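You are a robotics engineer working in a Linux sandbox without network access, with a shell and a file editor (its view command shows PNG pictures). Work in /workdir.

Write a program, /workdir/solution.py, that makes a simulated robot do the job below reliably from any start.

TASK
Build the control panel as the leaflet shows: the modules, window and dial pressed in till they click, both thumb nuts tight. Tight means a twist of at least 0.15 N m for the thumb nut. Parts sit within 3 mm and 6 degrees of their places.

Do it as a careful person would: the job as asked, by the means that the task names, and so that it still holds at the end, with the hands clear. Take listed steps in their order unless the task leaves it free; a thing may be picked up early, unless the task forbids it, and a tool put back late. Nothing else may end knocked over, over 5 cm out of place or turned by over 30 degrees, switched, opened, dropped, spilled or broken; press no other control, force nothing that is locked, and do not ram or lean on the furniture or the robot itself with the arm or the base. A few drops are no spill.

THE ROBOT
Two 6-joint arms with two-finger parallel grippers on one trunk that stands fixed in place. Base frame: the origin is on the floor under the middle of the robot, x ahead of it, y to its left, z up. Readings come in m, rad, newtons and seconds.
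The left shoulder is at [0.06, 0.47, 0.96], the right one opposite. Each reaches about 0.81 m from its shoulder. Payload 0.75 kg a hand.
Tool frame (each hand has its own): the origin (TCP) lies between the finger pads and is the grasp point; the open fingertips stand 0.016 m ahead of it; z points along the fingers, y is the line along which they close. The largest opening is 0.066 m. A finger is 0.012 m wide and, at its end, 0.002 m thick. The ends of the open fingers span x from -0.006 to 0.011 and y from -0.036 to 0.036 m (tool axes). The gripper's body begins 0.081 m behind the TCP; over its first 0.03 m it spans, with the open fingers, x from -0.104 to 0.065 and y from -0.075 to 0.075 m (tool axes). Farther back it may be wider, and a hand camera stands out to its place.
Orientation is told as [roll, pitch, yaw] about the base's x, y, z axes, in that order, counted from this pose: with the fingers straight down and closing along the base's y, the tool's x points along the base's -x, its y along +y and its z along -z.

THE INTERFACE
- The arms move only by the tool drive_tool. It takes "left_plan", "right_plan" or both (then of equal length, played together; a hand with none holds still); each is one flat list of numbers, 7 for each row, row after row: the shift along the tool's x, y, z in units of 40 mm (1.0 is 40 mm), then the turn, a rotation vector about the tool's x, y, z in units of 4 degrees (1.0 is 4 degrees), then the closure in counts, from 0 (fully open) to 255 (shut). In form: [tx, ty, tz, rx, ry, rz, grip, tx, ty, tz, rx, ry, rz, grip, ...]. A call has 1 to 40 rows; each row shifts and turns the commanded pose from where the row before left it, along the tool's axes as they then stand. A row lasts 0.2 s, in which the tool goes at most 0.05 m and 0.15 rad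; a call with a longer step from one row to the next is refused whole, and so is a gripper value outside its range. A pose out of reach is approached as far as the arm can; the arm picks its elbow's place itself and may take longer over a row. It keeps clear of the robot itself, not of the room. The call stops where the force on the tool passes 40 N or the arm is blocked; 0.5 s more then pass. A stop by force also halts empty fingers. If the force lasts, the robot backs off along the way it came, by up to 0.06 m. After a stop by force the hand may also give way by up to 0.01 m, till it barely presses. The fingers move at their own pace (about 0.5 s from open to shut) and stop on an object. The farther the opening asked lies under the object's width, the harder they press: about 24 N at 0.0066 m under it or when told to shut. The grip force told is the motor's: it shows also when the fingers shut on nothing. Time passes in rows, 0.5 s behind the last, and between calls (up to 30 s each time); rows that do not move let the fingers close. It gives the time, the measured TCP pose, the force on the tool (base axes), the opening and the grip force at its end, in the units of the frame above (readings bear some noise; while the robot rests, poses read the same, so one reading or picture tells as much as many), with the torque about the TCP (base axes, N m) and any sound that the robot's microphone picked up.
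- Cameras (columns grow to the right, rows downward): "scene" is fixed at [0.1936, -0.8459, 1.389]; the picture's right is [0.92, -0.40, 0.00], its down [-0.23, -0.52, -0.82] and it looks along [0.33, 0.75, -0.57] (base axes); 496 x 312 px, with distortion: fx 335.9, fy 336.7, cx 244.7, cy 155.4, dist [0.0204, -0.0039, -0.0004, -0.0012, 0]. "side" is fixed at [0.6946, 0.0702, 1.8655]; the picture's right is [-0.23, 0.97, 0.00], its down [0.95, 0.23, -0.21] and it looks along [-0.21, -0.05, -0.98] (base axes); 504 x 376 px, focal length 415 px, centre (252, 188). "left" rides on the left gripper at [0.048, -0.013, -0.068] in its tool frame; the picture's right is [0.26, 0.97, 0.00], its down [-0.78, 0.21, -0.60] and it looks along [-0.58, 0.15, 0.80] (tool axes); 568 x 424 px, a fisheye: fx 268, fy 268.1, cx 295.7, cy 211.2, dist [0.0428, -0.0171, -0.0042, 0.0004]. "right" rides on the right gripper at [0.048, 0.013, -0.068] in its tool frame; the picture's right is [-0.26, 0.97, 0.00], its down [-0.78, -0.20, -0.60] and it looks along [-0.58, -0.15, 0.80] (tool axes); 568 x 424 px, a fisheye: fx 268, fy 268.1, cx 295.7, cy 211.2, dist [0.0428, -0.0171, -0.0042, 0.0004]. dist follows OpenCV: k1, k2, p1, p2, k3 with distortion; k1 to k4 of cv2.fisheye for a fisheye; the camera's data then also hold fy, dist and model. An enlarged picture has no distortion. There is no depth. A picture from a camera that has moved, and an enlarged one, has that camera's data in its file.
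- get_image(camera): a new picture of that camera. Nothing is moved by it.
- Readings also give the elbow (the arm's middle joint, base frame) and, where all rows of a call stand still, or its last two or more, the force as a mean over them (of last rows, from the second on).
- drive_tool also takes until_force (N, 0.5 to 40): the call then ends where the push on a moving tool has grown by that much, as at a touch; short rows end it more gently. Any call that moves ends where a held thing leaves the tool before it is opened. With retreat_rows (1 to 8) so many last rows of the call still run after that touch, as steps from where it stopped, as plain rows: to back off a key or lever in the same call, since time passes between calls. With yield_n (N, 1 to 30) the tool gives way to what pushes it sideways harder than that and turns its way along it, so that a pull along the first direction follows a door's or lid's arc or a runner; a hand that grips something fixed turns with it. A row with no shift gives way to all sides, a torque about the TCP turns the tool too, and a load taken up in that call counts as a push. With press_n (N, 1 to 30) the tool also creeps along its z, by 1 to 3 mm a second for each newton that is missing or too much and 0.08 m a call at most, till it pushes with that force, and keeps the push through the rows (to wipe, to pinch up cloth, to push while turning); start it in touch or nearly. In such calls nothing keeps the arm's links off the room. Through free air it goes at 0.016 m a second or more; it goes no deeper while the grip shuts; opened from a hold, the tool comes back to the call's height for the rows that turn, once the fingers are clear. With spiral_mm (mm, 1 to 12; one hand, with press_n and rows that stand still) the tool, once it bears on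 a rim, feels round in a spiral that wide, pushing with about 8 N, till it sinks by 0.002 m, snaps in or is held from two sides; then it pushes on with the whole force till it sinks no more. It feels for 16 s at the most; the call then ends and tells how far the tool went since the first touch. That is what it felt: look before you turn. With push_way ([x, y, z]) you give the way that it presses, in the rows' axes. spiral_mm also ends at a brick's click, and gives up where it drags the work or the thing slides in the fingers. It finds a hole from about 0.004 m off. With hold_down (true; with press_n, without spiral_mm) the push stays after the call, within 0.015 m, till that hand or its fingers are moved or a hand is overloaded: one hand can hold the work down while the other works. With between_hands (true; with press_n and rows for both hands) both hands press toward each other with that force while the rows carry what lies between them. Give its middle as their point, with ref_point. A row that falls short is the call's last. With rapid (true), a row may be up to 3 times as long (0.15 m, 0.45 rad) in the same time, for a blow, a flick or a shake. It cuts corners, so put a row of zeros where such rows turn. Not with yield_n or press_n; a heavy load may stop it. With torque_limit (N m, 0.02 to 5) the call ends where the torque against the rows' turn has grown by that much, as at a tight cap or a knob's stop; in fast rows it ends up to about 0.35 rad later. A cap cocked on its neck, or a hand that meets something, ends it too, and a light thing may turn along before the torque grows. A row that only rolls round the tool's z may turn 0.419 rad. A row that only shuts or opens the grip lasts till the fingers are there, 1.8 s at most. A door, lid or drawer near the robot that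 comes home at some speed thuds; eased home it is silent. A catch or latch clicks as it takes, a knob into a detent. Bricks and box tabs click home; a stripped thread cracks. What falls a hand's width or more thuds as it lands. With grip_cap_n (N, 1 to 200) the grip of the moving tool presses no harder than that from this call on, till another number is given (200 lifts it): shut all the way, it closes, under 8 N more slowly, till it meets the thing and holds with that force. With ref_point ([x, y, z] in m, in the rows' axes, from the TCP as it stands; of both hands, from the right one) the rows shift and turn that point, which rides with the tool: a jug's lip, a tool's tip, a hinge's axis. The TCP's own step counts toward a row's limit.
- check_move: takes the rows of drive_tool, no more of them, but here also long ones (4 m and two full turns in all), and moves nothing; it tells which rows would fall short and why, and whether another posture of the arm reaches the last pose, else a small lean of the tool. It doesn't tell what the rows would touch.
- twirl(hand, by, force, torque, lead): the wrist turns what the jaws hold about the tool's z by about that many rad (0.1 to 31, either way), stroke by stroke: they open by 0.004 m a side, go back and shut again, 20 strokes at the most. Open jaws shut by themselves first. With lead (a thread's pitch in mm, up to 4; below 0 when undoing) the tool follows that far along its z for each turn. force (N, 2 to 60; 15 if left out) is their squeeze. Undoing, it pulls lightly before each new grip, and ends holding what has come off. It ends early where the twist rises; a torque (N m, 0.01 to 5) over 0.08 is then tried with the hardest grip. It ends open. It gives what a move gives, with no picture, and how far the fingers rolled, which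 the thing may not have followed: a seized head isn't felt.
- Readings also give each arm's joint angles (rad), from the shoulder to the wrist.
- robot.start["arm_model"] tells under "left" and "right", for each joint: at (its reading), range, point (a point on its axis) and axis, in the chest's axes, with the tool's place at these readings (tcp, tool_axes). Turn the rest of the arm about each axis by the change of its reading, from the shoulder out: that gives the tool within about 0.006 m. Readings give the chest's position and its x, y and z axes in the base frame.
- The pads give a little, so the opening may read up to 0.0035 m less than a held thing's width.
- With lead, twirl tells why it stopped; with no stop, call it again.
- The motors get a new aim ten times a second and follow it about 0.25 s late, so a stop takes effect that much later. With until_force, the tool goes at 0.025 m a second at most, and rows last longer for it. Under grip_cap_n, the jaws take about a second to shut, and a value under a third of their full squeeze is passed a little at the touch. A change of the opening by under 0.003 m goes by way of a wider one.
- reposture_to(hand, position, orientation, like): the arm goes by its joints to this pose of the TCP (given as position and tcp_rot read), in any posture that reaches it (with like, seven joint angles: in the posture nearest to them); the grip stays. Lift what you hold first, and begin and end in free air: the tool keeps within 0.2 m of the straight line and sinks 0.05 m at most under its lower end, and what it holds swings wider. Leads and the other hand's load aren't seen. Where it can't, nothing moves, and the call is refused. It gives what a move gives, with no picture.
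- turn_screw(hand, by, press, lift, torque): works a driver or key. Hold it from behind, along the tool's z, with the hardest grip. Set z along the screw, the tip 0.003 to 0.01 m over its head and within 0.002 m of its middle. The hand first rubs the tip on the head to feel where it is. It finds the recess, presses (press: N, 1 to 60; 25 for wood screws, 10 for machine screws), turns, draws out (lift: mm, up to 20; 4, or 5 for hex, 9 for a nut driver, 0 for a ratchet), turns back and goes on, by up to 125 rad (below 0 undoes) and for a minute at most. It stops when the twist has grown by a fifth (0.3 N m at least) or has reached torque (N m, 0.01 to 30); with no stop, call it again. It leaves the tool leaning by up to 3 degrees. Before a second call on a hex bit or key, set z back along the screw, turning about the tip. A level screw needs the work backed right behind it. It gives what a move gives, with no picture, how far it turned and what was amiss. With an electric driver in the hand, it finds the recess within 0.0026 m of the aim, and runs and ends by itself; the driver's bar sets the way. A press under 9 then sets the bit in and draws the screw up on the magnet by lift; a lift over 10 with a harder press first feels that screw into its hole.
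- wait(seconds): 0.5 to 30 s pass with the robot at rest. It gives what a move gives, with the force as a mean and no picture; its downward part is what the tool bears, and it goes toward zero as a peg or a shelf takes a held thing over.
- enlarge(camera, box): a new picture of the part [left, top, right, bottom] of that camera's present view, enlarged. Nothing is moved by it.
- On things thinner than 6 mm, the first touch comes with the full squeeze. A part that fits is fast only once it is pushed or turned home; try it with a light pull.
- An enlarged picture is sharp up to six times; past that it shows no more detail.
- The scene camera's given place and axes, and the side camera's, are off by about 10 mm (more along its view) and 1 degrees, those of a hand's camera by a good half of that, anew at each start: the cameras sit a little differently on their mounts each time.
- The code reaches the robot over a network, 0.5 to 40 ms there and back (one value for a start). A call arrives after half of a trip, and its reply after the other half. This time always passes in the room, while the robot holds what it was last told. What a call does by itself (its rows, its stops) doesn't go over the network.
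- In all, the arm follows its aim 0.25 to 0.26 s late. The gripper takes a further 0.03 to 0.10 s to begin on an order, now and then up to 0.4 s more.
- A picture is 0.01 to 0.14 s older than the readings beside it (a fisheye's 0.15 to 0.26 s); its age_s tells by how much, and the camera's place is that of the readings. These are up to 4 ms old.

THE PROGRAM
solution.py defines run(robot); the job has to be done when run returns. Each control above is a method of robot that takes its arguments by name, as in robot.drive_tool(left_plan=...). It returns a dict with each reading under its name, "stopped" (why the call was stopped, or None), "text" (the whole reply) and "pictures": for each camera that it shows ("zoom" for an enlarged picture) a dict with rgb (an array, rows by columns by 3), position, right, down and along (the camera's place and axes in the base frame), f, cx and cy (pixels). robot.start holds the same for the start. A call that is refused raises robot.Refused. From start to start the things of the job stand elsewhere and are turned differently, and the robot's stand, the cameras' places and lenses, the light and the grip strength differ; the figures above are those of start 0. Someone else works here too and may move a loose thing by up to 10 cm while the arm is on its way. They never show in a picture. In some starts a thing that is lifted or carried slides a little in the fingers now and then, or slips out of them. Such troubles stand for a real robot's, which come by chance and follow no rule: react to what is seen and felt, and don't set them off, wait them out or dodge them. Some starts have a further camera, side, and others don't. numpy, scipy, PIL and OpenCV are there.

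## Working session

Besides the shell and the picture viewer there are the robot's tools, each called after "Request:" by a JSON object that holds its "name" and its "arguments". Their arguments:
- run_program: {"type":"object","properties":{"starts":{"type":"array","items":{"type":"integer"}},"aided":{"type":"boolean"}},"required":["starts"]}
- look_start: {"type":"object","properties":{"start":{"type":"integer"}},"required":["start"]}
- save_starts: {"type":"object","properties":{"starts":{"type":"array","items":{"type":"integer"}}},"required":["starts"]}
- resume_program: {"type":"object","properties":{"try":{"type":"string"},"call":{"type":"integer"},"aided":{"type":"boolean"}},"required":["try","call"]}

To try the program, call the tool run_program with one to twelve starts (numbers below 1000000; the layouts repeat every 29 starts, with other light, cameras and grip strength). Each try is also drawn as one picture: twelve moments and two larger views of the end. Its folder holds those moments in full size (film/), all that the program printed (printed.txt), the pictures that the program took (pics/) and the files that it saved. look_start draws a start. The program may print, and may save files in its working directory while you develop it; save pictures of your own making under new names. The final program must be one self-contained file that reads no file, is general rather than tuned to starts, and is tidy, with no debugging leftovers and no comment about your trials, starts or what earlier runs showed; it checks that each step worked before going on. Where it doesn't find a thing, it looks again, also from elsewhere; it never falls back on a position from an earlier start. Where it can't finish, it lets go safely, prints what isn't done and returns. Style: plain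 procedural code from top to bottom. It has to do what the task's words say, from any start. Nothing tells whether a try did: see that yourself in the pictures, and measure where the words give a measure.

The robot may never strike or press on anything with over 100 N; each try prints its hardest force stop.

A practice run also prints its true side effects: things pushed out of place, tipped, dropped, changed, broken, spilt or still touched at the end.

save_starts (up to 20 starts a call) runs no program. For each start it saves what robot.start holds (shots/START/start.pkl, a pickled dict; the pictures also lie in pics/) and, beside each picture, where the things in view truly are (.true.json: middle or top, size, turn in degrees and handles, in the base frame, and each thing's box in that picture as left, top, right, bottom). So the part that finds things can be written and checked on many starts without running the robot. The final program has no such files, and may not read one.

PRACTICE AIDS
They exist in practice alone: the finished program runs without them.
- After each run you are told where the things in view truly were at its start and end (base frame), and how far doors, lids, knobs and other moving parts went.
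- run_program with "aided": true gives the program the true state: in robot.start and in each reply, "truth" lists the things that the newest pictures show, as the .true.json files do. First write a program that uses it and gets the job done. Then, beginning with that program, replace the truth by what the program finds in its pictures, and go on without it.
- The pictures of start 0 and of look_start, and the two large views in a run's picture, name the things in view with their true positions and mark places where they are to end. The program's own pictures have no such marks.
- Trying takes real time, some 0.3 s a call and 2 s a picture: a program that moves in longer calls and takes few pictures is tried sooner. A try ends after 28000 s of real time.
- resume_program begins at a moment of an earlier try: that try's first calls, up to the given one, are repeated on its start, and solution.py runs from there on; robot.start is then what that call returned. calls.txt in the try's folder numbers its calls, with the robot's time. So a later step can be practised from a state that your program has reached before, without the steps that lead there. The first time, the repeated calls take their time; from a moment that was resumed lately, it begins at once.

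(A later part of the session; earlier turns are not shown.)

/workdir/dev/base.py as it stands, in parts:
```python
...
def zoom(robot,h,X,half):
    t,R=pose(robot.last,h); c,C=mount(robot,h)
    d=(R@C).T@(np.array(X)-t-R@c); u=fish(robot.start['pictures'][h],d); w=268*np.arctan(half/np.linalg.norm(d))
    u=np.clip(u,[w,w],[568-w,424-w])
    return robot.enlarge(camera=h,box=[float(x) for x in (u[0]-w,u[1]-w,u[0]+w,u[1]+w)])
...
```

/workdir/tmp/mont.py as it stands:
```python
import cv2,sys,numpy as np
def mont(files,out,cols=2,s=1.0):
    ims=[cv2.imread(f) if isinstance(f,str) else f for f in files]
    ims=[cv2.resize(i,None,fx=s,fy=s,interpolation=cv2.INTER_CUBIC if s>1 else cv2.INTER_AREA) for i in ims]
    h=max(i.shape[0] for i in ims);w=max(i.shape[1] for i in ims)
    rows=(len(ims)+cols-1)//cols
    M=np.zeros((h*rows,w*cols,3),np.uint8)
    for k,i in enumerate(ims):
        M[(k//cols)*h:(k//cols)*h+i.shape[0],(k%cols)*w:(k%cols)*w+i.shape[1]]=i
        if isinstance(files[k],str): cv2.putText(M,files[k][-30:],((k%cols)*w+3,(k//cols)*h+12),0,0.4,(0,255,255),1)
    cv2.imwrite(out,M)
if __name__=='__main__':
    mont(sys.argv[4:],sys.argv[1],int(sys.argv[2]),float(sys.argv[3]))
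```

Request:
{"name": "run_program", "arguments": {"starts": [377,380,385,389,391,393,395,396,397,398,401,404]}}

```text
start 377: the program ran to its end; ended at 2478 s after 1863 calls; force stops 0; side effects: none; picture: runs/054_start377/film.png
truly, at the start (base frame, m): panel housing middle [0.563, -0.037, 0.771], turned -90.0 degrees; circuit board middle [0.428, -0.032, 0.767], turned -90.0 degrees; grey push button middle [0.626, 0.17, 0.764], turned -28.0 degrees; grey push button middle [0.544, 0.382, 0.764], turned 131.0 degrees; grey push button middle [0.455, 0.277, 0.764], turned 24.0 degrees; grey push button middle [0.357, -0.049, 0.764], turned 39.0 degrees; green push button middle [0.662, 0.247, 0.764], turned -108.0 degrees; red push button middle [0.516, 0.326, 0.764], turned -27.0 degrees; light ring middle [0.507, 0.437, 0.745], turned -107.0 degrees; fascia middle [0.529, -0.285, 0.764], turned 0.0 degrees; display module middle [0.373, 0.17, 0.758], turned -44.0 degrees; selector switch middle [0.516, 0.201, 0.767], turned -139.0 degrees; relay middle [0.59, 0.329, 0.757], turned -56.0 degrees; relay middle [0.645, 0.345, 0.757], turned 70.0 degrees; coding plug middle [0.554, 0.434, 0.749], turned -11.0 degrees; buzzer middle [0.41, 0.406, 0.756], turned 9.0 degrees
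truly, at the end (base frame, m): panel housing middle [0.524, -0.004, 0.771], turned -86.0 degrees; circuit board middle [0.523, -0.004, 0.766], turned -86.0 degrees; grey push button middle [0.498, -0.009, 0.774], turned -175.0 degrees; grey push button middle [0.503, -0.065, 0.774], turned 108.0 degrees; grey push button middle [0.5, -0.037, 0.774], turned -115.0 degrees; grey push button middle [0.496, 0.018, 0.774], turned -75.0 degrees; green push button middle [0.505, -0.099, 0.774], turned 147.0 degrees; red push button middle [0.552, -0.102, 0.774], turned -135.0 degrees; light ring middle [0.517, 0.081, 0.776], turned -56.0 degrees; fascia middle [0.524, -0.003, 0.775], turned -86.0 degrees; display module middle [0.545, -0.035, 0.768], turned -86.0 degrees; selector switch middle [0.517, 0.081, 0.777], turned -176.0 degrees; relay middle [0.542, 0.12, 0.767], turned 94.0 degrees; relay middle [0.488, 0.116, 0.767], turned 94.0 degrees; coding plug middle [0.504, -0.13, 0.767], turned -86.0 degrees; buzzer middle [0.491, 0.048, 0.766], turned 133.0 degrees
The control panel is built.

start 380: the program ran to its end; ended at 1358 s after 1096 calls; force stops 0; side effects: none; picture: runs/054_start380/film.png
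truly, at the start (base frame, m): panel housing middle [0.527, 0.203, 0.771], turned -89.0 degrees; circuit board middle [0.392, 0.206, 0.767], turned -89.0 degrees; grey push button middle [0.313, 0.59, 0.764], turned -159.0 degrees; grey push button middle [0.306, 0.549, 0.764], turned -28.0 degrees; grey push button middle [0.31, 0.373, 0.764], turned 176.0 degrees; grey push button middle [0.55, 0.624, 0.764], turned -59.0 degrees; green push button middle [0.606, 0.376, 0.764], turned -121.0 degrees; red push button middle [0.334, 0.509, 0.764], turned -179.0 degrees; light ring middle [0.574, 0.539, 0.754], turned -87.0 degrees; fascia middle [0.494, -0.046, 0.764], turned 1.0 degrees; display module middle [0.429, 0.622, 0.758], turned 82.0 degrees; selector switch middle [0.397, 0.525, 0.767], turned 101.0 degrees; relay middle [0.617, 0.201, 0.757], turned 49.0 degrees; relay middle [0.545, 0.436, 0.757], turned -136.0 degrees; coding plug middle [0.454, 0.402, 0.757], turned 165.0 degrees; buzzer middle [0.31, 0.417, 0.756], turned 149.0 degrees
truly, at the end (base frame, m): panel housing middle [0.502, 0.236, 0.771], turned -98.0 degrees; circuit board middle [0.503, 0.237, 0.766], turned -98.0 degrees; grey push button middle [0.469, 0.181, 0.774], turned 105.0 degrees; grey push button middle [0.477, 0.236, 0.774], turned -120.0 degrees; grey push button middle [0.481, 0.264, 0.774], turned 123.0 degrees; grey push button middle [0.473, 0.209, 0.774], turned -133.0 degrees; green push button middle [0.465, 0.147, 0.774], turned 108.0 degrees; red push button middle [0.51, 0.135, 0.774], turned 176.0 degrees; light ring middle [0.515, 0.321, 0.776], turned -134.0 degrees; fascia middle [0.503, 0.237, 0.775], turned -98.0 degrees; display module middle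 [0.518, 0.202, 0.768], turned -98.0 degrees; selector switch middle [0.515, 0.321, 0.777], turned 82.0 degrees; relay middle [0.493, 0.361, 0.767], turned 82.0 degrees; relay middle [0.546, 0.354, 0.767], turned -99.0 degrees; coding plug middle [0.458, 0.118, 0.767], turned 82.0 degrees; buzzer middle [0.482, 0.294, 0.766], turned 168.0 degrees
The control panel is built.

start 385: the program ran to its end; ended at 1686 s after 1327 calls; force stops 0; side effects: none; picture: runs/054_start385/film.png
truly, at the start (base frame, m): panel housing middle [0.557, -0.035, 0.771], turned -90.0 degrees; circuit board middle [0.441, -0.005, 0.767], turned -89.0 degrees; grey push button middle [0.567, 0.296, 0.764], turned 48.0 degrees; grey push button middle [0.652, 0.067, 0.764], turned -135.0 degrees; grey push button middle [0.642, 0.358, 0.764], turned -150.0 degrees; grey push button middle [0.504, 0.313, 0.764], turned -4.0 degrees; green push button middle [0.522, 0.255, 0.764], turned 35.0 degrees; red push button middle [0.637, 0.281, 0.764], turned -69.0 degrees; light ring middle [0.584, 0.378, 0.754], turned 147.0 degrees; fascia middle [0.522, -0.283, 0.764], turned 0.0 degrees; display module middle [0.408, 0.392, 0.758], turned 169.0 degrees; selector switch middle [0.469, 0.304, 0.767], turned -96.0 degrees; relay middle [0.354, 0.097, 0.757], turned 119.0 degrees; relay middle [0.647, 0.129, 0.757], turned -47.0 degrees; coding plug middle [0.511, 0.428, 0.748], turned -37.0 degrees; buzzer middle [0.535, 0.348, 0.756], turned 79.0 degrees
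truly, at the end (base frame, m): panel housing middle [0.519, 0.0, 0.771], turned -92.0 degrees; circuit board middle [0.519, -0.001, 0.766], turned -91.0 degrees; grey push button middle [0.494, -0.004, 0.774], turned 34.0 degrees; grey push button middle [0.495, 0.024, 0.774], turned -114.0 degrees; grey push button middle [0.493, -0.06, 0.774], turned 121.0 degrees; grey push button middle [0.494, -0.032, 0.774], turned -18.0 degrees; green push button middle [0.492, -0.094, 0.774], turned 80.0 degrees; red push button middle [0.539, -0.101, 0.774], turned -112.0 degrees; light ring middle [0.521, 0.084, 0.776], turned -129.0 degrees; fascia middle [0.52, -0.001, 0.775], turned -91.0 degrees; display module middle [0.539, -0.033, 0.768], turned -92.0 degrees; selector switch middle [0.521, 0.084, 0.777], turned 179.0 degrees; relay middle [0.495, 0.122, 0.767], turned 89.0 degrees; relay middle [0.549, 0.121, 0.767], turned -92.0 degrees; coding plug middle [0.488, -0.124, 0.767], turned -91.0 degrees; buzzer middle [0.492, 0.054, 0.766], turned 162.0 degrees
The control panel is built.

start 389: the program ran to its end; ended at 1836 s after 1398 calls; force stops 0; side effects: none; picture: runs/054_start389/film.png
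truly, at the start (base frame, m): panel housing middle [0.537, -0.176, 0.771], turned -86.0 degrees; circuit board middle [0.402, -0.18, 0.767], turned -86.0 degrees; grey push button middle [0.333, -0.213, 0.764], turned -37.0 degrees; grey push button middle [0.338, 0.107, 0.764], turned -14.0 degrees; grey push button middle [0.317, 0.006, 0.764], turned -122.0 degrees; grey push button middle [0.562, 0.202, 0.764], turned 89.0 degrees; green push button middle [0.446, 0.137, 0.764], turned -133.0 degrees; red push button middle [0.568, 0.158, 0.764], turned -77.0 degrees; light ring middle [0.468, 0.262, 0.754], turned 32.0 degrees; fascia middle [0.659, -0.573, 0.758], turned 101.0 degrees; display module middle [0.592, 0.061, 0.758], turned 107.0 degrees; selector switch middle [0.406, 0.218, 0.767], turned -163.0 degrees; relay middle [0.323, 0.06, 0.757], turned 5.0 degrees; relay middle [0.523, 0.149, 0.757], turned 139.0 degrees; coding plug middle [0.483, 0.168, 0.757], turned 75.0 degrees; buzzer middle [0.327, -0.076, 0.756], turned 6.0 degrees
truly, at the end (base frame, m): panel housing middle [0.517, -0.304, 0.771], turned -86.0 degrees; circuit board middle [0.517, -0.303, 0.766], turned -86.0 degrees; grey push button middle [0.491, -0.28, 0.774], turned -97.0 degrees; grey push button middle [0.494, -0.337, 0.774], turned -43.0 degrees; grey push button middle [0.492, -0.308, 0.774], turned -165.0 degrees; grey push button middle [0.496, -0.364, 0.774], turned 44.0 degrees; green push button middle [0.498, -0.398, 0.774], turned -86.0 degrees; red push button middle [0.546, -0.401, 0.774], turned -120.0 degrees; light ring middle [0.512, -0.218, 0.776], turned 103.0 degrees; fascia middle [0.517, -0.303, 0.775], turned -87.0 degrees; display module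 middle [0.539, -0.334, 0.768], turned -86.0 degrees; selector switch middle [0.512, -0.218, 0.777], turned -177.0 degrees; relay middle [0.483, -0.183, 0.767], turned -86.0 degrees; relay middle [0.537, -0.18, 0.767], turned 94.0 degrees; coding plug middle [0.497, -0.429, 0.767], turned -86.0 degrees; buzzer middle [0.485, -0.251, 0.766], turned 17.0 degrees
The control panel is built.

start 391: the program ran to its end; ended at 2056 s after 1551 calls; force stops 0; side effects: none; picture: runs/054_start391/film.png
truly, at the start (base frame, m): panel housing middle [0.58, -0.028, 0.771], turned -91.0 degrees; circuit board middle [0.445, -0.022, 0.767], turned -91.0 degrees; grey push button middle [0.448, 0.212, 0.764], turned -47.0 degrees; grey push button middle [0.446, 0.256, 0.764], turned 42.0 degrees; grey push button middle [0.433, 0.299, 0.764], turned -43.0 degrees; grey push button middle [0.466, 0.152, 0.764], turned 5.0 degrees; green push button middle [0.461, 0.383, 0.764], turned 98.0 degrees; red push button middle [0.557, 0.388, 0.764], turned 103.0 degrees; light ring middle [0.684, 0.35, 0.754], turned 79.0 degrees; fascia middle [0.622, -0.39, 0.759], turned 94.0 degrees; display module middle [0.401, 0.167, 0.758], turned 169.0 degrees; selector switch middle [0.629, 0.413, 0.767], turned -142.0 degrees; relay middle [0.589, 0.216, 0.757], turned 93.0 degrees; relay middle [0.367, 0.303, 0.757], turned -122.0 degrees; coding plug middle [0.472, 0.418, 0.757], turned 74.0 degrees; buzzer middle [0.625, 0.315, 0.756], turned 143.0 degrees
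truly, at the end (base frame, m): panel housing middle [0.551, -0.227, 0.771], turned -90.0 degrees; circuit board middle [0.551, -0.227, 0.766], turned -90.0 degrees; grey push button middle [0.526, -0.231, 0.774], turned -104.0 degrees; grey push button middle [0.526, -0.259, 0.774], turned 3.0 degrees; grey push button middle [0.526, -0.287, 0.774], turned -136.0 degrees; grey push button middle [0.526, -0.203, 0.774], turned -56.0 degrees; green push button middle [0.526, -0.321, 0.774], turned 42.0 degrees; red push button middle [0.573, -0.327, 0.774], turned 53.0 degrees; light ring middle [0.551, -0.142, 0.776], turned 45.0 degrees; fascia middle [0.551, -0.227, 0.775], turned -90.0 degrees; display module middle [0.571, -0.259, 0.768], turned -90.0 degrees; selector switch middle [0.551, -0.142, 0.777], turned -179.0 degrees; relay middle [0.578, -0.105, 0.767], turned 90.0 degrees; relay middle [0.524, -0.105, 0.767], turned 90.0 degrees; coding plug middle [0.523, -0.351, 0.767], turned -90.0 degrees; buzzer middle [0.522, -0.173, 0.766], turned -118.0 degrees
The control panel is built.

start 393: the program ran to its end; ended at 1723 s after 1287 calls; force stops 0; side effects: none; picture: runs/054_start393/film.png
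truly, at the start (base frame, m): panel housing middle [0.525, -0.011, 0.771], turned -93.0 degrees; circuit board middle [0.373, -0.065, 0.767], turned -93.0 degrees; grey push button middle [0.619, 0.025, 0.764], turned 128.0 degrees; grey push button middle [0.422, 0.314, 0.764], turned 172.0 degrees; grey push button middle [0.612, 0.346, 0.764], turned -97.0 degrees; grey push button middle [0.427, 0.281, 0.764], turned 172.0 degrees; green push button middle [0.417, 0.393, 0.764], turned -40.0 degrees; red push button middle [0.63, 0.089, 0.764], turned 4.0 degrees; light ring middle [0.483, 0.398, 0.754], turned 45.0 degrees; fascia middle [0.632, -0.347, 0.763], turned -28.0 degrees; display module middle [0.404, 0.132, 0.758], turned -171.0 degrees; selector switch middle [0.351, 0.375, 0.767], turned -31.0 degrees; relay middle [0.403, 0.248, 0.757], turned -115.0 degrees; relay middle [0.326, 0.324, 0.757], turned 74.0 degrees; coding plug middle [0.386, 0.441, 0.757], turned 1.0 degrees; buzzer middle [0.638, 0.296, 0.756], turned 62.0 degrees
truly, at the end (base frame, m): panel housing middle [0.492, -0.006, 0.771], turned -95.0 degrees; circuit board middle [0.493, -0.005, 0.766], turned -95.0 degrees; grey push button middle [0.465, -0.035, 0.774], turned 128.0 degrees; grey push button middle [0.463, -0.063, 0.774], turned -155.0 degrees; grey push button middle [0.468, -0.007, 0.774], turned 41.0 degrees; green push button middle [0.46, -0.097, 0.774], turned -92.0 degrees; red push button middle [0.506, -0.107, 0.774], turned -119.0 degrees; light ring middle [0.5, 0.079, 0.776], turned 31.0 degrees; fascia middle [0.493, -0.006, 0.775], turned -95.0 degrees; display module middle [0.51, -0.039, 0.768], turned -95.0 degrees; selector switch middle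 [0.5, 0.079, 0.777], turned 175.0 degrees; relay middle [0.53, 0.114, 0.767], turned -96.0 degrees; relay middle [0.476, 0.118, 0.767], turned 85.0 degrees; coding plug middle [0.454, -0.127, 0.767], turned -95.0 degrees; buzzer middle [0.468, 0.051, 0.766], turned 61.0 degrees; display window middle [0.51, -0.039, 0.784], turned 85.0 degrees
The control panel is built.

start 395: the program ran to its end; ended at 1624 s after 1313 calls; force stops 0; side effects: none; picture: runs/054_start395/film.png
truly, at the start (base frame, m): panel housing middle [0.517, -0.022, 0.771], turned -88.0 degrees; circuit board middle [0.382, -0.021, 0.767], turned -88.0 degrees; grey push button middle [0.31, 0.277, 0.764], turned -44.0 degrees; grey push button middle [0.526, 0.395, 0.764], turned -93.0 degrees; grey push button middle [0.336, 0.415, 0.764], turned -151.0 degrees; grey push button middle [0.458, 0.157, 0.764], turned -78.0 degrees; green push button middle [0.344, 0.378, 0.764], turned -105.0 degrees; red push button middle [0.588, 0.087, 0.764], turned -12.0 degrees; light ring middle [0.588, 0.212, 0.754], turned 20.0 degrees; fascia middle [0.603, -0.411, 0.762], turned 94.0 degrees; display module middle [0.344, 0.221, 0.758], turned 33.0 degrees; selector switch middle [0.626, 0.271, 0.767], turned 151.0 degrees; relay middle [0.466, 0.255, 0.757], turned 113.0 degrees; relay middle [0.506, 0.214, 0.757], turned 153.0 degrees; coding plug middle [0.307, 0.009, 0.757], turned 124.0 degrees; buzzer middle [0.572, 0.292, 0.756], turned -57.0 degrees
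truly, at the end (base frame, m): panel housing middle [0.49, -0.027, 0.771], turned -93.0 degrees; circuit board middle [0.49, -0.027, 0.766], turned -93.0 degrees; grey push button middle [0.464, -0.03, 0.774], turned -71.0 degrees; grey push button middle [0.463, -0.058, 0.774], turned -68.0 degrees; grey push button middle [0.462, -0.086, 0.774], turned 142.0 degrees; grey push button middle [0.466, -0.002, 0.774], turned -126.0 degrees; green push button middle [0.461, -0.12, 0.774], turned -131.0 degrees; red push button middle [0.507, -0.128, 0.774], turned -96.0 degrees; light ring middle [0.494, 0.058, 0.776], turned 73.0 degrees; fascia middle [0.49, -0.027, 0.775], turned -93.0 degrees; display module middle [0.509, -0.06, 0.768], turned -92.0 degrees; selector switch middle [0.494, 0.058, 0.777], turned 177.0 degrees; relay middle [0.468, 0.096, 0.767], turned 87.0 degrees; relay middle [0.522, 0.094, 0.767], turned -93.0 degrees; coding plug middle [0.457, -0.15, 0.767], turned 88.0 degrees; buzzer middle [0.463, 0.028, 0.766], turned 46.0 degrees
The control panel is built.

start 396: the program ran to its end; ended at 1695 s after 1310 calls; force stops 0; side effects: none; picture: runs/054_start396/film.png
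truly, at the start (base frame, m): panel housing middle [0.557, -0.035, 0.771], turned -90.0 degrees; circuit board middle [0.422, -0.03, 0.767], turned -90.0 degrees; grey push button middle [0.338, 0.362, 0.764], turned 117.0 degrees; grey push button middle [0.64, -0.059, 0.764], turned -18.0 degrees; grey push button middle [0.352, 0.208, 0.764], turned 170.0 degrees; grey push button middle [0.431, 0.156, 0.764], turned -85.0 degrees; green push button middle [0.587, 0.329, 0.764], turned 117.0 degrees; red push button middle [0.337, 0.305, 0.764], turned -79.0 degrees; light ring middle [0.515, 0.459, 0.745], turned -130.0 degrees; fascia middle [0.492, -0.276, 0.764], turned 10.0 degrees; display module middle [0.526, 0.348, 0.758], turned 121.0 degrees; selector switch middle [0.505, 0.245, 0.767], turned 85.0 degrees; relay middle [0.396, 0.384, 0.757], turned -25.0 degrees; relay middle [0.633, 0.236, 0.757], turned 140.0 degrees; coding plug middle [0.499, 0.222, 0.757], turned 176.0 degrees; buzzer middle [0.639, 0.108, 0.756], turned -16.0 degrees
truly, at the end (base frame, m): panel housing middle [0.524, 0.008, 0.771], turned -94.0 degrees; circuit board middle [0.523, 0.008, 0.766], turned -94.0 degrees; grey push button middle [0.493, -0.05, 0.774], turned 47.0 degrees; grey push button middle [0.499, 0.034, 0.774], turned 2.0 degrees; grey push button middle [0.495, -0.022, 0.774], turned 97.0 degrees; grey push button middle [0.498, 0.006, 0.774], turned -175.0 degrees; green push button middle [0.491, -0.084, 0.774], turned 47.0 degrees; red push button middle [0.538, -0.093, 0.774], turned -111.0 degrees; light ring middle [0.529, 0.092, 0.776], turned 127.0 degrees; fascia middle [0.523, 0.008, 0.775], turned -94.0 degrees; display module middle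 [0.541, -0.025, 0.768], turned -94.0 degrees; selector switch middle [0.529, 0.093, 0.777], turned -4.0 degrees; relay middle [0.505, 0.132, 0.767], turned -95.0 degrees; relay middle [0.559, 0.128, 0.767], turned 86.0 degrees; coding plug middle [0.486, -0.114, 0.767], turned 86.0 degrees; buzzer middle [0.498, 0.064, 0.766], turned -26.0 degrees
The control panel is built.

start 397: the program ran to its end; ended at 1723 s after 1371 calls; force stops 0; side effects: none; picture: runs/054_start397/film.png
truly, at the start (base frame, m): panel housing middle [0.557, -0.035, 0.771], turned -90.0 degrees; circuit board middle [0.403, -0.098, 0.767], turned 101.0 degrees; grey push button middle [0.636, 0.338, 0.764], turned 68.0 degrees; grey push button middle [0.385, 0.407, 0.764], turned 92.0 degrees; grey push button middle [0.442, 0.142, 0.764], turned -130.0 degrees; grey push button middle [0.485, 0.408, 0.764], turned -57.0 degrees; green push button middle [0.551, 0.153, 0.764], turned -130.0 degrees; red push button middle [0.342, 0.193, 0.764], turned 41.0 degrees; light ring middle [0.571, 0.321, 0.754], turned 36.0 degrees; fascia middle [0.65, -0.433, 0.758], turned -76.0 degrees; display module middle [0.434, 0.218, 0.758], turned -166.0 degrees; selector switch middle [0.539, 0.43, 0.762], turned -84.0 degrees; relay middle [0.504, 0.22, 0.757], turned 112.0 degrees; relay middle [0.452, 0.262, 0.757], turned -2.0 degrees; coding plug middle [0.605, 0.264, 0.757], turned 158.0 degrees; buzzer middle [0.436, 0.294, 0.756], turned 120.0 degrees
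truly, at the end (base frame, m): panel housing middle [0.521, -0.021, 0.771], turned -89.0 degrees; circuit board middle [0.522, -0.021, 0.766], turned -89.0 degrees; grey push button middle [0.497, -0.025, 0.774], turned 85.0 degrees; grey push button middle [0.498, -0.081, 0.774], turned 79.0 degrees; grey push button middle [0.496, 0.003, 0.774], turned -44.0 degrees; grey push button middle [0.497, -0.053, 0.774], turned -74.0 degrees; green push button middle [0.499, -0.115, 0.774], turned -96.0 degrees; red push button middle [0.546, -0.12, 0.774], turned 31.0 degrees; light ring middle [0.52, 0.065, 0.776], turned 51.0 degrees; fascia middle [0.522, -0.021, 0.775], turned -89.0 degrees; display module middle [0.542, -0.052, 0.768], turned -89.0 degrees; selector switch middle [0.52, 0.064, 0.777], turned -179.0 degrees; relay middle [0.546, 0.102, 0.767], turned 91.0 degrees; relay middle [0.492, 0.101, 0.767], turned 90.0 degrees; coding plug middle [0.496, -0.145, 0.767], turned 92.0 degrees; buzzer middle [0.491, 0.033, 0.766], turned 156.0 degrees
The control panel is built.

start 398: the program ran to its end; ended at 1705 s after 1247 calls; force stops 0; side effects: none; picture: runs/054_start398/film.png
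truly, at the start (base frame, m): panel housing middle [0.514, -0.065, 0.771], turned -84.0 degrees; circuit board middle [0.324, -0.038, 0.767], turned 80.0 degrees; grey push button middle [0.51, 0.358, 0.764], turned -124.0 degrees; grey push button middle [0.575, 0.248, 0.764], turned 144.0 degrees; grey push button middle [0.359, 0.273, 0.764], turned -14.0 degrees; grey push button middle [0.478, 0.207, 0.764], turned 43.0 degrees; green push button middle [0.312, 0.327, 0.764], turned 110.0 degrees; red push button middle [0.336, 0.219, 0.764], turned -10.0 degrees; light ring middle [0.597, 0.298, 0.754], turned -180.0 degrees; fascia middle [0.445, -0.303, 0.764], turned 0.0 degrees; display module middle [0.306, 0.165, 0.758], turned 16.0 degrees; selector switch middle [0.322, 0.381, 0.767], turned -55.0 degrees; relay middle [0.377, 0.393, 0.757], turned -111.0 degrees; relay middle [0.452, 0.176, 0.757], turned -2.0 degrees; coding plug middle [0.417, 0.104, 0.757], turned 55.0 degrees; buzzer middle [0.457, 0.383, 0.756], turned -34.0 degrees
truly, at the end (base frame, m): panel housing middle [0.506, -0.04, 0.771], turned -83.0 degrees; circuit board middle [0.506, -0.04, 0.766], turned -83.0 degrees; grey push button middle [0.489, -0.103, 0.774], turned 140.0 degrees; grey push button middle [0.481, -0.047, 0.774], turned 131.0 degrees; grey push button middle [0.485, -0.075, 0.774], turned -71.0 degrees; grey push button middle [0.478, -0.02, 0.774], turned 14.0 degrees; green push button middle [0.492, -0.137, 0.774], turned 44.0 degrees; red push button middle [0.54, -0.137, 0.774], turned -47.0 degrees; light ring middle [0.496, 0.044, 0.776], turned 141.0 degrees; fascia middle [0.506, -0.041, 0.775], turned -83.0 degrees; display module middle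 [0.53, -0.07, 0.768], turned -83.0 degrees; selector switch middle [0.496, 0.044, 0.777], turned 97.0 degrees; relay middle [0.464, 0.077, 0.767], turned 97.0 degrees; relay middle [0.518, 0.084, 0.767], turned 96.0 degrees; coding plug middle [0.493, -0.167, 0.767], turned -83.0 degrees; buzzer middle [0.471, 0.01, 0.766], turned 43.0 degrees
The control panel is built.

start 401: the program ran to its end; ended at 1988 s after 1534 calls; force stops 0; side effects: none; picture: runs/054_start401/film.png
truly, at the start (base frame, m): panel housing middle [0.557, -0.035, 0.771], turned -90.0 degrees; circuit board middle [0.422, -0.03, 0.767], turned -90.0 degrees; grey push button middle [0.352, 0.256, 0.764], turned 125.0 degrees; grey push button middle [0.696, 0.233, 0.764], turned 46.0 degrees; grey push button middle [0.567, 0.41, 0.764], turned -133.0 degrees; grey push button middle [0.348, 0.003, 0.764], turned 109.0 degrees; green push button middle [0.642, 0.195, 0.764], turned 139.0 degrees; red push button middle [0.484, 0.472, 0.755], turned 51.0 degrees; light ring middle [0.635, 0.306, 0.754], turned -91.0 degrees; fascia middle [0.522, -0.283, 0.764], turned 0.0 degrees; display module middle [0.439, 0.217, 0.758], turned 77.0 degrees; selector switch middle [0.495, 0.234, 0.767], turned -10.0 degrees; relay middle [0.385, 0.354, 0.757], turned 55.0 degrees; relay middle [0.639, 0.06, 0.757], turned 31.0 degrees; coding plug middle [0.342, 0.066, 0.757], turned 127.0 degrees; buzzer middle [0.495, 0.414, 0.756], turned 37.0 degrees
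truly, at the end (base frame, m): panel housing middle [0.514, -0.158, 0.771], turned -91.0 degrees; circuit board middle [0.514, -0.157, 0.766], turned -91.0 degrees; grey push button middle [0.489, -0.161, 0.774], turned 147.0 degrees; grey push button middle [0.488, -0.189, 0.774], turned 139.0 degrees; grey push button middle [0.488, -0.217, 0.774], turned -160.0 degrees; grey push button middle [0.489, -0.133, 0.774], turned 127.0 degrees; green push button middle [0.487, -0.251, 0.774], turned 112.0 degrees; red push button middle [0.534, -0.258, 0.774], turned 25.0 degrees; light ring middle [0.515, -0.073, 0.776], turned -44.0 degrees; fascia middle [0.514, -0.158, 0.775], turned -91.0 degrees; display module middle [0.533, -0.19, 0.768], turned -91.0 degrees; selector switch middle [0.515, -0.072, 0.777], turned -2.0 degrees; relay middle [0.489, -0.035, 0.767], turned 90.0 degrees; relay middle [0.543, -0.036, 0.767], turned 88.0 degrees; coding plug middle [0.483, -0.281, 0.767], turned 89.0 degrees; buzzer middle [0.486, -0.103, 0.766], turned 103.0 degrees
The control panel is built.

start 404: the program ran to its end; ended at 1495 s after 1161 calls; force stops 0; side effects: none; picture: runs/054_start404/film.png
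truly, at the start (base frame, m): panel housing middle [0.522, -0.017, 0.771], turned -90.0 degrees; circuit board middle [0.387, -0.013, 0.767], turned -90.0 degrees; grey push button middle [0.606, 0.072, 0.764], turned 55.0 degrees; grey push button middle [0.423, 0.187, 0.764], turned -88.0 degrees; grey push button middle [0.311, 0.248, 0.764], turned -118.0 degrees; grey push button middle [0.323, 0.394, 0.764], turned 151.0 degrees; green push button middle [0.382, 0.386, 0.764], turned 161.0 degrees; red push button middle [0.523, 0.292, 0.764], turned 127.0 degrees; light ring middle [0.44, 0.387, 0.754], turned -124.0 degrees; fascia middle [0.489, -0.265, 0.764], turned 0.0 degrees; display module middle [0.629, 0.29, 0.758], turned 131.0 degrees; selector switch middle [0.588, 0.382, 0.767], turned 104.0 degrees; relay middle [0.346, 0.294, 0.757], turned 135.0 degrees; relay middle [0.387, 0.439, 0.754], turned 134.0 degrees; coding plug middle [0.491, 0.396, 0.757], turned 77.0 degrees; buzzer middle [0.474, 0.239, 0.756], turned 2.0 degrees
truly, at the end (base frame, m): panel housing middle [0.491, -0.029, 0.771], turned -93.0 degrees; circuit board middle [0.491, -0.028, 0.766], turned -93.0 degrees; grey push button middle [0.468, -0.003, 0.774], turned 0.0 degrees; grey push button middle [0.466, -0.031, 0.774], turned 26.0 degrees; grey push button middle [0.465, -0.059, 0.774], turned 166.0 degrees; grey push button middle [0.464, -0.087, 0.774], turned 43.0 degrees; green push button middle [0.462, -0.121, 0.774], turned 106.0 degrees; red push button middle [0.509, -0.129, 0.774], turned 89.0 degrees; light ring middle [0.495, 0.057, 0.776], turned 154.0 degrees; fascia middle [0.491, -0.029, 0.775], turned -93.0 degrees; display module middle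 [0.51, -0.061, 0.768], turned -93.0 degrees; selector switch middle [0.495, 0.057, 0.777], turned -3.0 degrees; relay middle [0.524, 0.092, 0.767], turned 87.0 degrees; relay middle [0.47, 0.095, 0.767], turned 86.0 degrees; coding plug middle [0.458, -0.151, 0.767], turned -93.0 degrees; buzzer middle [0.465, 0.027, 0.766], turned 139.0 degrees
The control panel is built.
```

```bash
cd /workdir; cmp solution.py solution_tidy_054.py; ls runs/054_start377/film; python3 -c "
import cv2,glob
for f in sorted(glob.glob('runs/054_start377/film/*.png'))[-3:]: print(f,cv2.imread(f).shape)"; cat $(ls runs/054_start377/pics/*zoom.json | tail -1); sed -n 1,40p dev/an.py | cut -c1-200
```

```text
00_0s.png
01_57s.png
02_147s.png
03_233s.png
04_359s.png
05_555s.png
06_849s.png
07_1044s.png
08_1289s.png
09_1584s.png
10_2051s.png
11_2478s.png
runs/054_start377/film/09_1584s.png (400, 640, 3)
runs/054_start377/film/10_2051s.png (400, 640, 3)
runs/054_start377/film/11_2478s.png (400, 640, 3)
{"position": [0.4525, -0.0543, 0.8831], "right": [-0.5042, 0.8568, 0.1083], "down": [0.5527, 0.2237, 0.8029], "along": [0.6637, 0.4646, -0.5862], "f": 243.9, "cx": 356.6, "cy": 424.7, "age_s": 0.184}import pickle,glob,numpy as np,json,cv2,sys
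from scipy.spatial.transform import Rotation as Rot
sys.path.insert(0,'/workdir/tmp')
from mont import mont
np.set_printoptions(precision=3,suppress=True,linewidth=200)
def rundir(n):
    if isinstance(n,tuple): return glob.glob('/workdir/runs/%03d_start%d'%n)[0]
    return n if isinstance(n,str) else sorted(glob.glob('/workdir/runs/%03d_*'%n))[0]
def load(n):
    out=[]
    with open(rundir(n)+'/log.pkl','rb') as f:
        while True:
            try: out.append(pickle.load(f))
            except (EOFError,pickle.UnpicklingError): break
    return out
def fk(m,q,chest=(0,0,.96)):
    R=np.eye(3);t=np.zeros(3);A=[];P=[]
    for i in (0,1,3,4,5,6):
        a=np.array(m['axis'][i]);a/=np.linalg.norm(a);p=np.array(m['point'][i])
        A.append(R@a);P.append(R@p+t)
        Ri=Rot.from_rotvec(a*(q[i]-m['at'][i])).as_matrix()
        t=R@(p-Ri@p)+t;R=R@Ri
    p=R@np.array(m['tcp'])+t
    A=np.array(A);P=np.array(P)
    J=np.vstack([np.cross(A,p-P).T,A.T])
    return p+chest,R@np.array(m['tool_axes']).T,J
def lib(pattern='[0-9]*'):
    g={}
    for f in sorted(glob.glob('/workdir/src/%s.py'%pattern)): exec(compile(open(f).read(),f,'exec'),g)
    return g
def pic(run,name):
    if isinstance(name,int): name='%03d_zoom'%name
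    b=rundir(run)+'/pics/'+name
    p=json.load(open(b+'.json')); p['rgb']=cv2.imread(b+'.png')[...,::-1].copy()
    for k in ('position','right','down','along'): p[k]=np.array(p[k])
    T=np.eye(4); U,_,V=np.linalg.svd(np.array([p['right'],p['down'],p['along']]).T); T[:3,:3]=U@V; T[:3,3]=p['position']; p['T']=T
    return p
def truth(run):
    T={}
    for t in load(run)[0][2]['truth']: T.setdefault(t['name'],[]).append(t)
```

```bash
cd /workdir; cat > tmp/q7.py <<'E'
import cv2,glob,numpy as np,os
ims=[]
for d in sorted(glob.glob('runs/054_*')):
    film=cv2.imread(d+'/film.png')[600:,:640].astype(int); im=cv2.imread(sorted(glob.glob(d+'/film/*.png'))[-1])
    m=np.argwhere((film[...,0]>230)&(film[...,2]>230)&(film[...,1]<40)); c=(m.min(0)+m.max(0))//2
    cr=cv2.getRectSubPix(im,(170,140),(float(c[1]),float(c[0]))); cr=cv2.resize(cr,None,fx=2,fy=2,interpolation=cv2.INTER_CUBIC)
    cv2.putText(cr,d[-3:],(2,14),0,.5,(0,255,255),1); ims.append(cr)
cv2.imwrite('tmp/b.png',np.vstack([np.hstack(ims[i:i+4]) for i in range(0,12,4)]))
# the last 22 close-ups of each try
rows=[]
for d in sorted(glob.glob('runs/054_*')):
    P=sorted(glob.glob(d+'/pics/*zoom.png'),key=lambda f:int(os.path.basename(f).split('_')[0]))[-20:-4]; r=[]
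    for f in P:
        im=cv2.resize(cv2.imread(f),(87,87),interpolation=cv2.INTER_AREA); im=(255*(im/255)**.7).astype(np.uint8); cv2.putText(im,os.path.basename(f).split('_')[0],(2,10),0,.35,(0,255,255),1); r.append(im)
    rows.append(np.hstack(r))
cv2.imwrite('tmp/a.png',np.vstack(rows))
E
python3 tmp/q7.py
```

```text
(no output)
```

View /workdir/tmp/b.png

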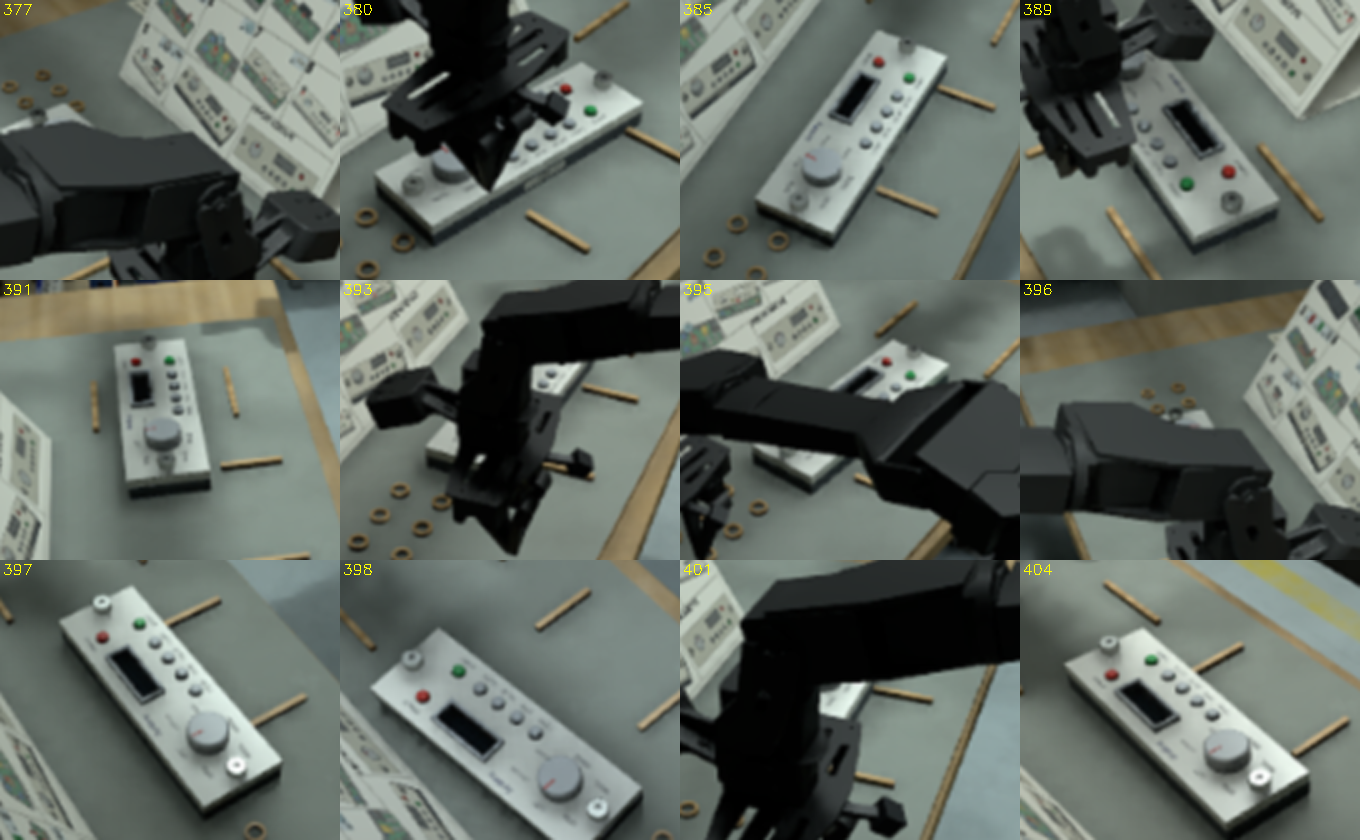

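View /workdir/tmp/a.png

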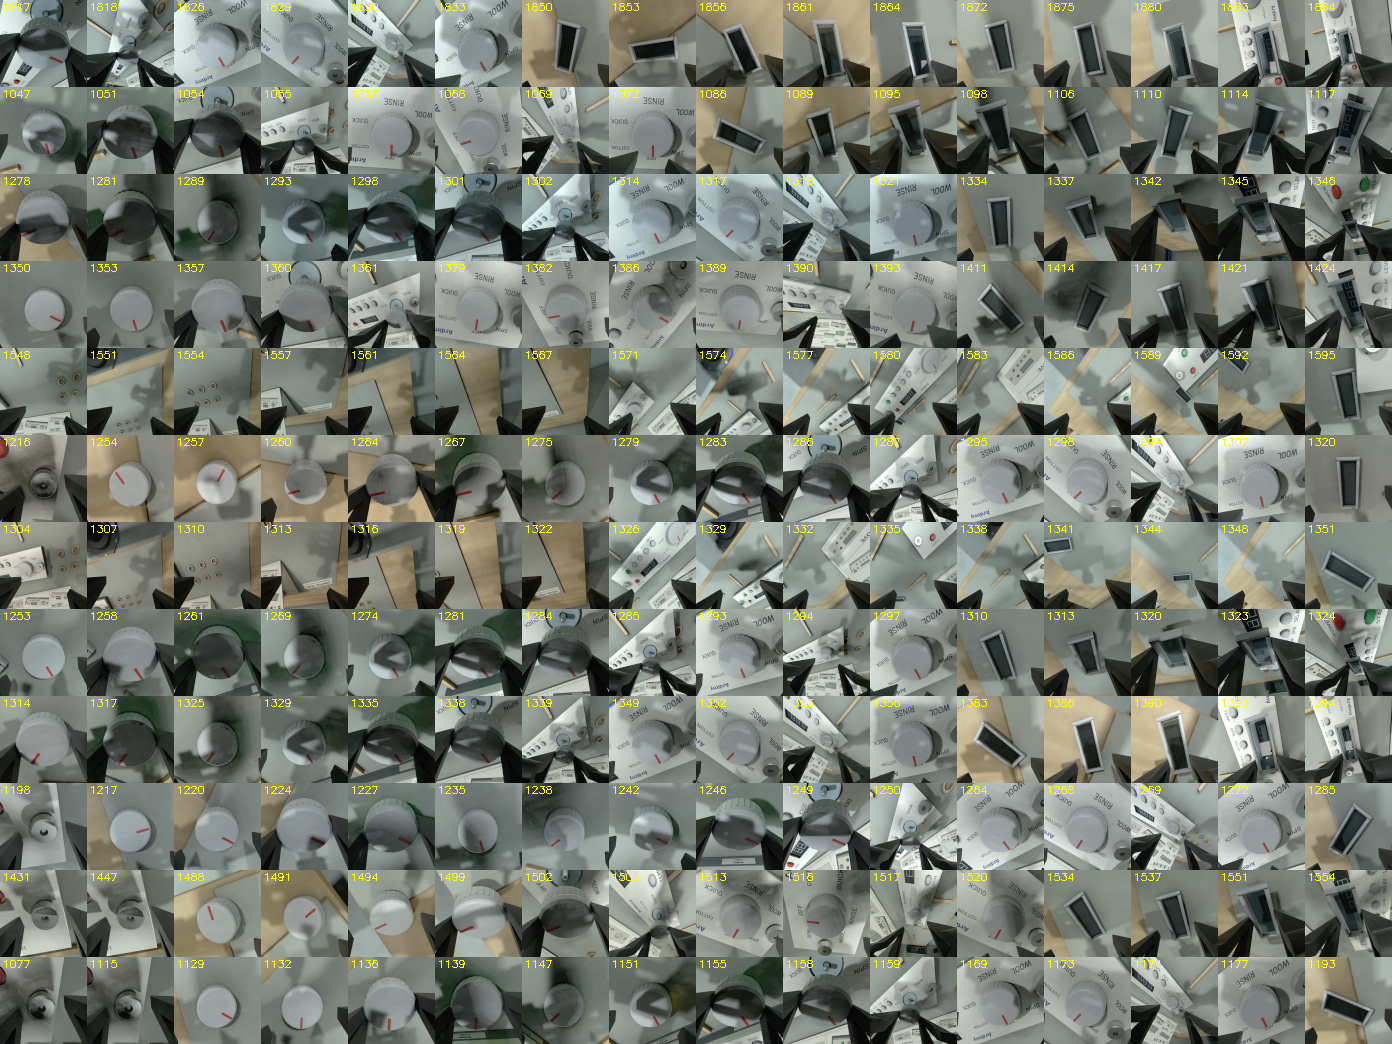

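```bash
cd /workdir; cat > tmp/q8.py <<'E'
import cv2,glob,numpy as np,os
def pics(s): return sorted(glob.glob('runs/054_start%d/pics/*zoom.png'%s),key=lambda f:int(os.path.basename(f).split('_')[0]))
def small(im,S): return (255*(cv2.resize(im,(S,S),interpolation=cv2.INTER_AREA)/255)**.7).astype(np.uint8)
rows=[]
for s in (377,380,389,393,395,396,401):
    e=cv2.resize(cv2.imread('runs/054_start%d/film.png'%s)[600:,680:1240],(280,200),interpolation=cv2.INTER_AREA)
    r=np.hstack([small(cv2.imread(f),200) for f in pics(s)[-2:]]+[e]); cv2.putText(r,str(s),(2,14),0,.5,(0,255,255),1); rows.append(r)
rows.append(rows[0]*0); cv2.imwrite('tmp/a.png',np.vstack([np.hstack(rows[i:i+2]) for i in range(0,8,2)]))
S=[377,380,385,389,391,393,395,396,397,398,401,404]
for k in range(4):
    out=[]
    for s in S[3*k:3*k+3]:
        r=[small(cv2.imread(f),50) for f in pics(s)[32:]]; cv2.putText(r[0],str(s),(2,14),0,.5,(0,255,255),2); r+=[r[0]*0]*(-len(r)%28)
        out+=[np.hstack(r[i:i+28]) for i in range(0,len(r),28)]
    cv2.imwrite('tmp/m%d.png'%k,np.vstack(out))
E
python3 tmp/q8.py
```

```text
(no output)
```

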